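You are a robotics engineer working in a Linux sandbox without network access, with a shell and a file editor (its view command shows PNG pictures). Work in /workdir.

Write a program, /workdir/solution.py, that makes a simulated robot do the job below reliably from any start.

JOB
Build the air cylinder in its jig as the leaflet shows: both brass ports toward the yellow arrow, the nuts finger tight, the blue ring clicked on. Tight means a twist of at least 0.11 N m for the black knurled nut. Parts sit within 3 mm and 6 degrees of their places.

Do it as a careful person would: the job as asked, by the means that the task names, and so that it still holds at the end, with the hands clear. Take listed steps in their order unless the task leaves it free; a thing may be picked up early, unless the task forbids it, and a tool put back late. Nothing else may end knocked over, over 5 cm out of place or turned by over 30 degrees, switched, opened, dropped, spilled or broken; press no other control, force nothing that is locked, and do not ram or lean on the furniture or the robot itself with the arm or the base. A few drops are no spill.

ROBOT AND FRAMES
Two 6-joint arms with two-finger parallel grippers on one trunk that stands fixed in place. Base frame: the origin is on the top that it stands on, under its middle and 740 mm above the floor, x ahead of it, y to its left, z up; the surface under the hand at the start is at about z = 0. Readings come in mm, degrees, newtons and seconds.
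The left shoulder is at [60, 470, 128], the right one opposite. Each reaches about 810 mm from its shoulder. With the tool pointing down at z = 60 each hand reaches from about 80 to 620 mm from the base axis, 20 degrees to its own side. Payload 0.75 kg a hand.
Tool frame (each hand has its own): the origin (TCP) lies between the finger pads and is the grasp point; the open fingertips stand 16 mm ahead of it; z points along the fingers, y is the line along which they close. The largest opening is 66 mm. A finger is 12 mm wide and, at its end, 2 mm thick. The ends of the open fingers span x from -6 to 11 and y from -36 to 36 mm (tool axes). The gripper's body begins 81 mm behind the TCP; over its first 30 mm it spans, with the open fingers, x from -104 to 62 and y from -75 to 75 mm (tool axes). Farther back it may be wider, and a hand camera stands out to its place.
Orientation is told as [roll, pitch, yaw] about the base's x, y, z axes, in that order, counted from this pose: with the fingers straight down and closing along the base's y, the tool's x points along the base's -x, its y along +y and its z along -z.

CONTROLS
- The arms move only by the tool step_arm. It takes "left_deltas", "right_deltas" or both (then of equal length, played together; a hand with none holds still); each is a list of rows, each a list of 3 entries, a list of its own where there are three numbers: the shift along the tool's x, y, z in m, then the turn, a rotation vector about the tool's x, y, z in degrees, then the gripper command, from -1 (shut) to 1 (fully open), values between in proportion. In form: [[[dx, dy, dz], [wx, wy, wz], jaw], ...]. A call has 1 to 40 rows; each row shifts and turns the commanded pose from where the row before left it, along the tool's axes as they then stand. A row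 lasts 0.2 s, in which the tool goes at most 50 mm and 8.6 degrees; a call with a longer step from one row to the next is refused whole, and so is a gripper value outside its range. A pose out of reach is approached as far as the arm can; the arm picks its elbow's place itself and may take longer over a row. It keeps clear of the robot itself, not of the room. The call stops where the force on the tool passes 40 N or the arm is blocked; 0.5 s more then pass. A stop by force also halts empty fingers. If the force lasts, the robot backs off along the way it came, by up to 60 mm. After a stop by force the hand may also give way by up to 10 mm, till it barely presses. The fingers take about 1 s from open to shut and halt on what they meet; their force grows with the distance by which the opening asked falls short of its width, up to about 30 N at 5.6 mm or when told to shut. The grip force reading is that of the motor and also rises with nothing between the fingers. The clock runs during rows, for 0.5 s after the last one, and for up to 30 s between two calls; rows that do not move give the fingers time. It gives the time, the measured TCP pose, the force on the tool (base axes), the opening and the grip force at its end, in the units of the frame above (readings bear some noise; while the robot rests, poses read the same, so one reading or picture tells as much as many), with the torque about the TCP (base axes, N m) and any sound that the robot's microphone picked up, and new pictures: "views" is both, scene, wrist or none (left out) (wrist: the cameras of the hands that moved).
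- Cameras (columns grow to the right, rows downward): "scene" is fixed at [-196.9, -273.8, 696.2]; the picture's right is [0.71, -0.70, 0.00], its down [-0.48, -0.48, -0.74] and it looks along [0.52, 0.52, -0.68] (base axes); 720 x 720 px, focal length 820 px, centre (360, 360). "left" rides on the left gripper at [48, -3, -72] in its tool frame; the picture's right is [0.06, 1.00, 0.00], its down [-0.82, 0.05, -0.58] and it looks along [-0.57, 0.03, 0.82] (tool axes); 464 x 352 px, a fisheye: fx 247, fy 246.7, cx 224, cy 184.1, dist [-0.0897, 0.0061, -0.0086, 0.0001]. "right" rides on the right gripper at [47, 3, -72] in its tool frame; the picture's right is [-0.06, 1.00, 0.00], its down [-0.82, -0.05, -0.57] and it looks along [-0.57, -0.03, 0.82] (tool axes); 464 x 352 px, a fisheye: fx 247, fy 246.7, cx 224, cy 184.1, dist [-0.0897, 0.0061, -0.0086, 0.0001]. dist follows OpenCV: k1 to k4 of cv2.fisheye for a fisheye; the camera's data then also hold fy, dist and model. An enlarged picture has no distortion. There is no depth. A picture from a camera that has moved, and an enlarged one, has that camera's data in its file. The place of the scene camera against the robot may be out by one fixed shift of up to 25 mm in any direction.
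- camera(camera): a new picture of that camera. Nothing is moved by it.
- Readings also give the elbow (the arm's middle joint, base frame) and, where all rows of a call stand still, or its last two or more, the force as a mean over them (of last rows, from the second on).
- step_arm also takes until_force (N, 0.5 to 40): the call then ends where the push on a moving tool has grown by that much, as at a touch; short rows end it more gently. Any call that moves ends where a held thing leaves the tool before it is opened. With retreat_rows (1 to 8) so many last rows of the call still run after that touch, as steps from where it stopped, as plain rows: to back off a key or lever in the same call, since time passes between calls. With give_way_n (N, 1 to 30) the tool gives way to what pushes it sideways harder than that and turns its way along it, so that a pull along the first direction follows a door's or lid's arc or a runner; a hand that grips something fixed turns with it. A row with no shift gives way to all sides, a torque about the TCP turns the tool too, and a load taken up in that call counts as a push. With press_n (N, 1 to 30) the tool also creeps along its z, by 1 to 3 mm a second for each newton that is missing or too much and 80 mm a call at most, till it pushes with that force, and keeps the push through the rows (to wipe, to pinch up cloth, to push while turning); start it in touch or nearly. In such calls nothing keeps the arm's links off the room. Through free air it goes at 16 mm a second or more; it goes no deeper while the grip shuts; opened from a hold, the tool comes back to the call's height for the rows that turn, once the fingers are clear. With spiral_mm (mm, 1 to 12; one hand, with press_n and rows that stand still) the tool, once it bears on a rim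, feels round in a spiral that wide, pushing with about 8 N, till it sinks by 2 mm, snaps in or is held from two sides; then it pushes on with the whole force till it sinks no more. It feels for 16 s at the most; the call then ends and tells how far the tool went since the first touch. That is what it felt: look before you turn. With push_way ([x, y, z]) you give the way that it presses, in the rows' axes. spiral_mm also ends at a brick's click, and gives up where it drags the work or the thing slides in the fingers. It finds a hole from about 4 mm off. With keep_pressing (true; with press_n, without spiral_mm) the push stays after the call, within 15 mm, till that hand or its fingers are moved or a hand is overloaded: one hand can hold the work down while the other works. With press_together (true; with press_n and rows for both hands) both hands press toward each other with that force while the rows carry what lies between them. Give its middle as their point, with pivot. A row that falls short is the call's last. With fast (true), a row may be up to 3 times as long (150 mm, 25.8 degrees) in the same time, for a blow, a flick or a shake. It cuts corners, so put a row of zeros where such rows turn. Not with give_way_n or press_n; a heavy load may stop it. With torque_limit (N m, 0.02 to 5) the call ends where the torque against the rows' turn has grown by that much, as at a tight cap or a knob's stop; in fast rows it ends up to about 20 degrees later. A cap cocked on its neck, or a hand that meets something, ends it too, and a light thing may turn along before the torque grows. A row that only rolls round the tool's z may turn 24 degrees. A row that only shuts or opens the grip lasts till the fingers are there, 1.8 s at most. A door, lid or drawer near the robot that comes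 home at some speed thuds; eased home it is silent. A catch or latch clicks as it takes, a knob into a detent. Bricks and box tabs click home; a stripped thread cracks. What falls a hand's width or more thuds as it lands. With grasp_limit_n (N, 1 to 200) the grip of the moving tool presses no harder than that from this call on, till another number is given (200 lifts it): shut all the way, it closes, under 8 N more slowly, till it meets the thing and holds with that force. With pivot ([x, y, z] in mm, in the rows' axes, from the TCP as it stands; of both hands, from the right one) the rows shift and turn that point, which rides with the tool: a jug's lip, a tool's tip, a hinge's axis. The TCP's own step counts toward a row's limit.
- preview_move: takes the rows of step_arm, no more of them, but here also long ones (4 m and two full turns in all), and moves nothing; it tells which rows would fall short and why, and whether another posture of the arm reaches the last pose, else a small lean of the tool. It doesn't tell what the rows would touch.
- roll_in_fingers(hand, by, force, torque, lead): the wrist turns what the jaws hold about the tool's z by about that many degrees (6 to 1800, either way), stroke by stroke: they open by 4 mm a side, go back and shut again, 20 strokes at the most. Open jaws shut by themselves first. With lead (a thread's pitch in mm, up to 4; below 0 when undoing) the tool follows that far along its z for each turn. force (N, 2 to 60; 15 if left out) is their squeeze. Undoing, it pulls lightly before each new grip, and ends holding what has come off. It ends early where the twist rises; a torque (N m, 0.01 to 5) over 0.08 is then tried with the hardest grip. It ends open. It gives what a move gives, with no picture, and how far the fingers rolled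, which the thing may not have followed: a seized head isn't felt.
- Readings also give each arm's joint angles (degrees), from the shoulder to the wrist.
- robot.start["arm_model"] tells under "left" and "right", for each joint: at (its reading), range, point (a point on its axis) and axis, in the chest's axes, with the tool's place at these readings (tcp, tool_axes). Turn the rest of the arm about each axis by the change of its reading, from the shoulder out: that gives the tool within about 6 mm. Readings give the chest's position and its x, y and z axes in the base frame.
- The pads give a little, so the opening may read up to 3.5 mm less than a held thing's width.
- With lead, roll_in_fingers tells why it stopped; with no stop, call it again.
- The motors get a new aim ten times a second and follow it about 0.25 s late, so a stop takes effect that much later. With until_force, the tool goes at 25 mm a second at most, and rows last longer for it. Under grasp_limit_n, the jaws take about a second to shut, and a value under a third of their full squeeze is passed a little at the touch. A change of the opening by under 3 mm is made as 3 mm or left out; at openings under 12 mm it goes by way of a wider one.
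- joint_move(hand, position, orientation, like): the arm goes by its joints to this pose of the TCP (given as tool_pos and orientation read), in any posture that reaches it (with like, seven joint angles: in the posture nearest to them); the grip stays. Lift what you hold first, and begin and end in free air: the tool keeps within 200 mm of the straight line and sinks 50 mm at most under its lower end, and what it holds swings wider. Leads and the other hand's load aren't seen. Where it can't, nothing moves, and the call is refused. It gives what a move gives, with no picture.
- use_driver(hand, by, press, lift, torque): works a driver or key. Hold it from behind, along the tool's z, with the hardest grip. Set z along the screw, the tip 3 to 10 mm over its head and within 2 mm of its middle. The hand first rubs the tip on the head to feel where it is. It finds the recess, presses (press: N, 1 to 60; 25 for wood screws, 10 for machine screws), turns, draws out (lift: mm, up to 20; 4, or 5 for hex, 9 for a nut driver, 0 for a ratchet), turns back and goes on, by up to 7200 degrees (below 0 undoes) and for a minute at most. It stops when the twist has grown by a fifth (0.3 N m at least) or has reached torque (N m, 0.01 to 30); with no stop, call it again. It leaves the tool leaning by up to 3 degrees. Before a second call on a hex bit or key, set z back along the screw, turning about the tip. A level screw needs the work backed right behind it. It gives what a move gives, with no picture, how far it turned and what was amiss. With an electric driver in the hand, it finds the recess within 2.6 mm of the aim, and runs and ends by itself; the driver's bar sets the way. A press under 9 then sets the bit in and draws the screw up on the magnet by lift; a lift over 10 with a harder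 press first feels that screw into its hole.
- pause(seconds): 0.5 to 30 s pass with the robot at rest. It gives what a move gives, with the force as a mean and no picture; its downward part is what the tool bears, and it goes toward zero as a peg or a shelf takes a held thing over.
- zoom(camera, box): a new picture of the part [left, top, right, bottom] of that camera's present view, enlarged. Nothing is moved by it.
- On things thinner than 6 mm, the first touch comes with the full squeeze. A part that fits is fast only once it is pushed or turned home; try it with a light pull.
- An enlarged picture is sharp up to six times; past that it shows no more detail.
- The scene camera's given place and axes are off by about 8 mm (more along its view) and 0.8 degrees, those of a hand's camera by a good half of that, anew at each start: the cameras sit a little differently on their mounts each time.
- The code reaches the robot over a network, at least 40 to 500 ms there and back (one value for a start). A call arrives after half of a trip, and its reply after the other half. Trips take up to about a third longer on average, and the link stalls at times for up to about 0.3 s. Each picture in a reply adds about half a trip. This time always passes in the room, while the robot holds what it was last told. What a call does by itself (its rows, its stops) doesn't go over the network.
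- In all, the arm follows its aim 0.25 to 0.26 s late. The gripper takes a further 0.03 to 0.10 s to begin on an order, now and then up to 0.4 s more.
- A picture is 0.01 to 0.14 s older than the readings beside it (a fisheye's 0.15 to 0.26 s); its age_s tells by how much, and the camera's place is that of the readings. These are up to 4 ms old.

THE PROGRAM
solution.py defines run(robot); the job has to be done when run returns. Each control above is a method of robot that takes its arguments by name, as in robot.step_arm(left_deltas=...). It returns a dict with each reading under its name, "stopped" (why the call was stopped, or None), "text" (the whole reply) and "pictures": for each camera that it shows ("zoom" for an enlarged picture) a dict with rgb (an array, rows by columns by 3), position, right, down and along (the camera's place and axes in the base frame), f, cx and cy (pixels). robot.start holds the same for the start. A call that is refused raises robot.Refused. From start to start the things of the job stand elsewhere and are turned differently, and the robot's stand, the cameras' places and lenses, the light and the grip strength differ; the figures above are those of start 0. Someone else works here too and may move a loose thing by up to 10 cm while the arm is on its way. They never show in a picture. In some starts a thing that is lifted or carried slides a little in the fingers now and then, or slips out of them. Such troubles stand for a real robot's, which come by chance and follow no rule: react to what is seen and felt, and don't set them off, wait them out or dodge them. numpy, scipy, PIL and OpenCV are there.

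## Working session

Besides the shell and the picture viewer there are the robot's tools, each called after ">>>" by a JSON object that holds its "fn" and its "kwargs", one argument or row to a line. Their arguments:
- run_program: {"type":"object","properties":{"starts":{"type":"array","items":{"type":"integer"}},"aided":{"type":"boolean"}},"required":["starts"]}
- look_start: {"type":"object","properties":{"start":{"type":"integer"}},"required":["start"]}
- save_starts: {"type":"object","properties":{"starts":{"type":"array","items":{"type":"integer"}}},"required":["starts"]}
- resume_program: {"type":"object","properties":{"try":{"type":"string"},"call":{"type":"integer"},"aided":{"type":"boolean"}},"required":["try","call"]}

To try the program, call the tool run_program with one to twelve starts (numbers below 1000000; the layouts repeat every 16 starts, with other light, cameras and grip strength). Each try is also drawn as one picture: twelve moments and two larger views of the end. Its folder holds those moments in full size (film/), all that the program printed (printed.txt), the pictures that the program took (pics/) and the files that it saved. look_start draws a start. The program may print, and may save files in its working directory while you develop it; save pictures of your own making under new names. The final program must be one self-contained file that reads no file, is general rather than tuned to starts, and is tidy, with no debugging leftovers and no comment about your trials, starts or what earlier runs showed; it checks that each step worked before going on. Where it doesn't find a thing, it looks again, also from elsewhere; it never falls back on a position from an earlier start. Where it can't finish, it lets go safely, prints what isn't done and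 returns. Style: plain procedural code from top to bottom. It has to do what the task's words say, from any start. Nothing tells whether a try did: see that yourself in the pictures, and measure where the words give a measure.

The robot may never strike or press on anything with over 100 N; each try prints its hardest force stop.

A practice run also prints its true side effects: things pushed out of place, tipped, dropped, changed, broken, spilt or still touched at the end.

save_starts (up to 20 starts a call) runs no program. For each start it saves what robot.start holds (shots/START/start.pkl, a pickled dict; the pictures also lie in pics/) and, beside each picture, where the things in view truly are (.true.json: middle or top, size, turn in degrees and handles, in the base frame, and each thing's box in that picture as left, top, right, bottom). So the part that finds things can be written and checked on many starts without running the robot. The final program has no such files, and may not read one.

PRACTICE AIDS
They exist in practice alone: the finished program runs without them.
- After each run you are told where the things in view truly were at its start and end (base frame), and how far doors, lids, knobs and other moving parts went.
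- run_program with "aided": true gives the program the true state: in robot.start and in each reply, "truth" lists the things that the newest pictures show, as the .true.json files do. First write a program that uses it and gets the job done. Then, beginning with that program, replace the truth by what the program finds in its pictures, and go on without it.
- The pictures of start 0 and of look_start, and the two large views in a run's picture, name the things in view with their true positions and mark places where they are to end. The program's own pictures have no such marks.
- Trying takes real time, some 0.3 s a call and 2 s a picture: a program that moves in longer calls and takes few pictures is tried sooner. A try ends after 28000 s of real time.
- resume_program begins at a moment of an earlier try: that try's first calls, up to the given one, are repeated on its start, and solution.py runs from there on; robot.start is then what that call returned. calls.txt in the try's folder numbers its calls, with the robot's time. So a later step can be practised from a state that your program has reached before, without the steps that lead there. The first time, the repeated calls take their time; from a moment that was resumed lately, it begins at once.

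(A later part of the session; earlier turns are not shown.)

View /workdir/runs/040_start1009/film.png

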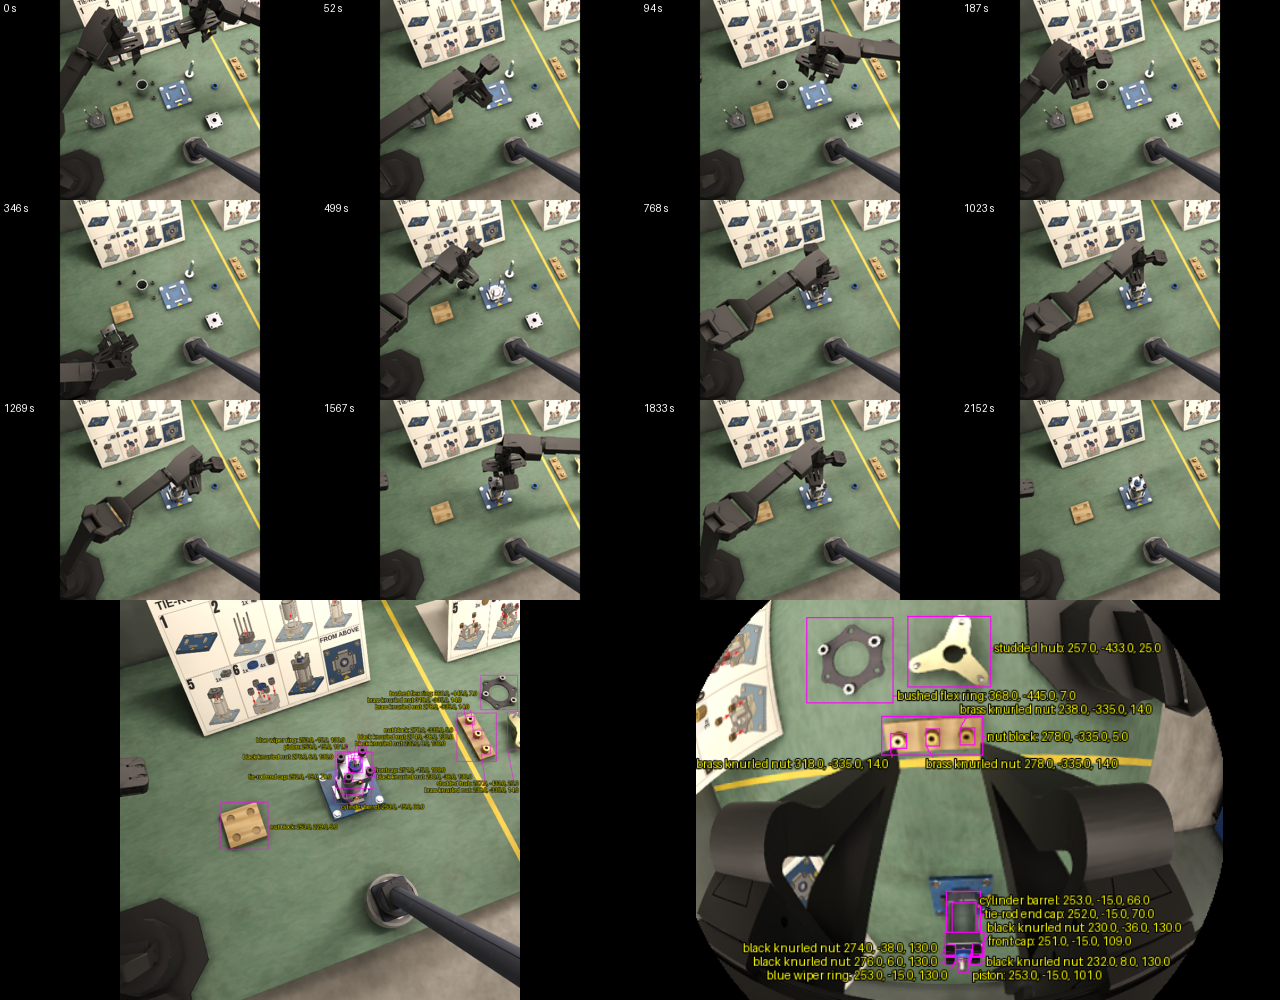

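```bash
cd /workdir && for d in runs/040_start10*; do echo "== $d  $(md5sum < $d/solution.py | cut -c1-8)  calls=$(wc -l < $d/calls.txt)"; cat $d/printed.txt; done; grep -n -i -E "left the tool|thud" runs/040_start10*/calls.txt | cut -c1-260 | head
```

```text
== runs/040_start1000  2874c36f  calls=710
The cylinder is built.
== runs/040_start1001  2874c36f  calls=799
The cylinder is built.
== runs/040_start1002  2874c36f  calls=641
The cylinder is built.
== runs/040_start1003  2874c36f  calls=782
The cylinder is built.
== runs/040_start1004  2874c36f  calls=781
Mishap: the nut is not where it was.
The cylinder is built.
== runs/040_start1005  2874c36f  calls=802
Mishap: the right hand was stopped in row 10 (right hand): the held thing left the tool; the commanded pose is now the measured one.
The cylinder is built.
== runs/040_start1006  2874c36f  calls=663
The cylinder is built.
== runs/040_start1007  2874c36f  calls=725
The cylinder is built.
== runs/040_start1008  2874c36f  calls=694
Mishap: the barrel is not where it was.
The cylinder is built.
== runs/040_start1009  2874c36f  calls=799
Mishap: the left hand was stopped in row 12 (left hand): the held thing left the tool; the commanded pose is now the measured one.
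Mishap: the left hand cannot reach that far.
Mishap: the left hand cannot reach that far.
The cylinder is built.
== runs/040_start1010  2874c36f  calls=666
Mishap: the left hand fell short of its aim.
The cylinder is built.
== runs/040_start1011  2874c36f  calls=695
Mishap: the front cap is not where it was.
The cylinder is built.
```

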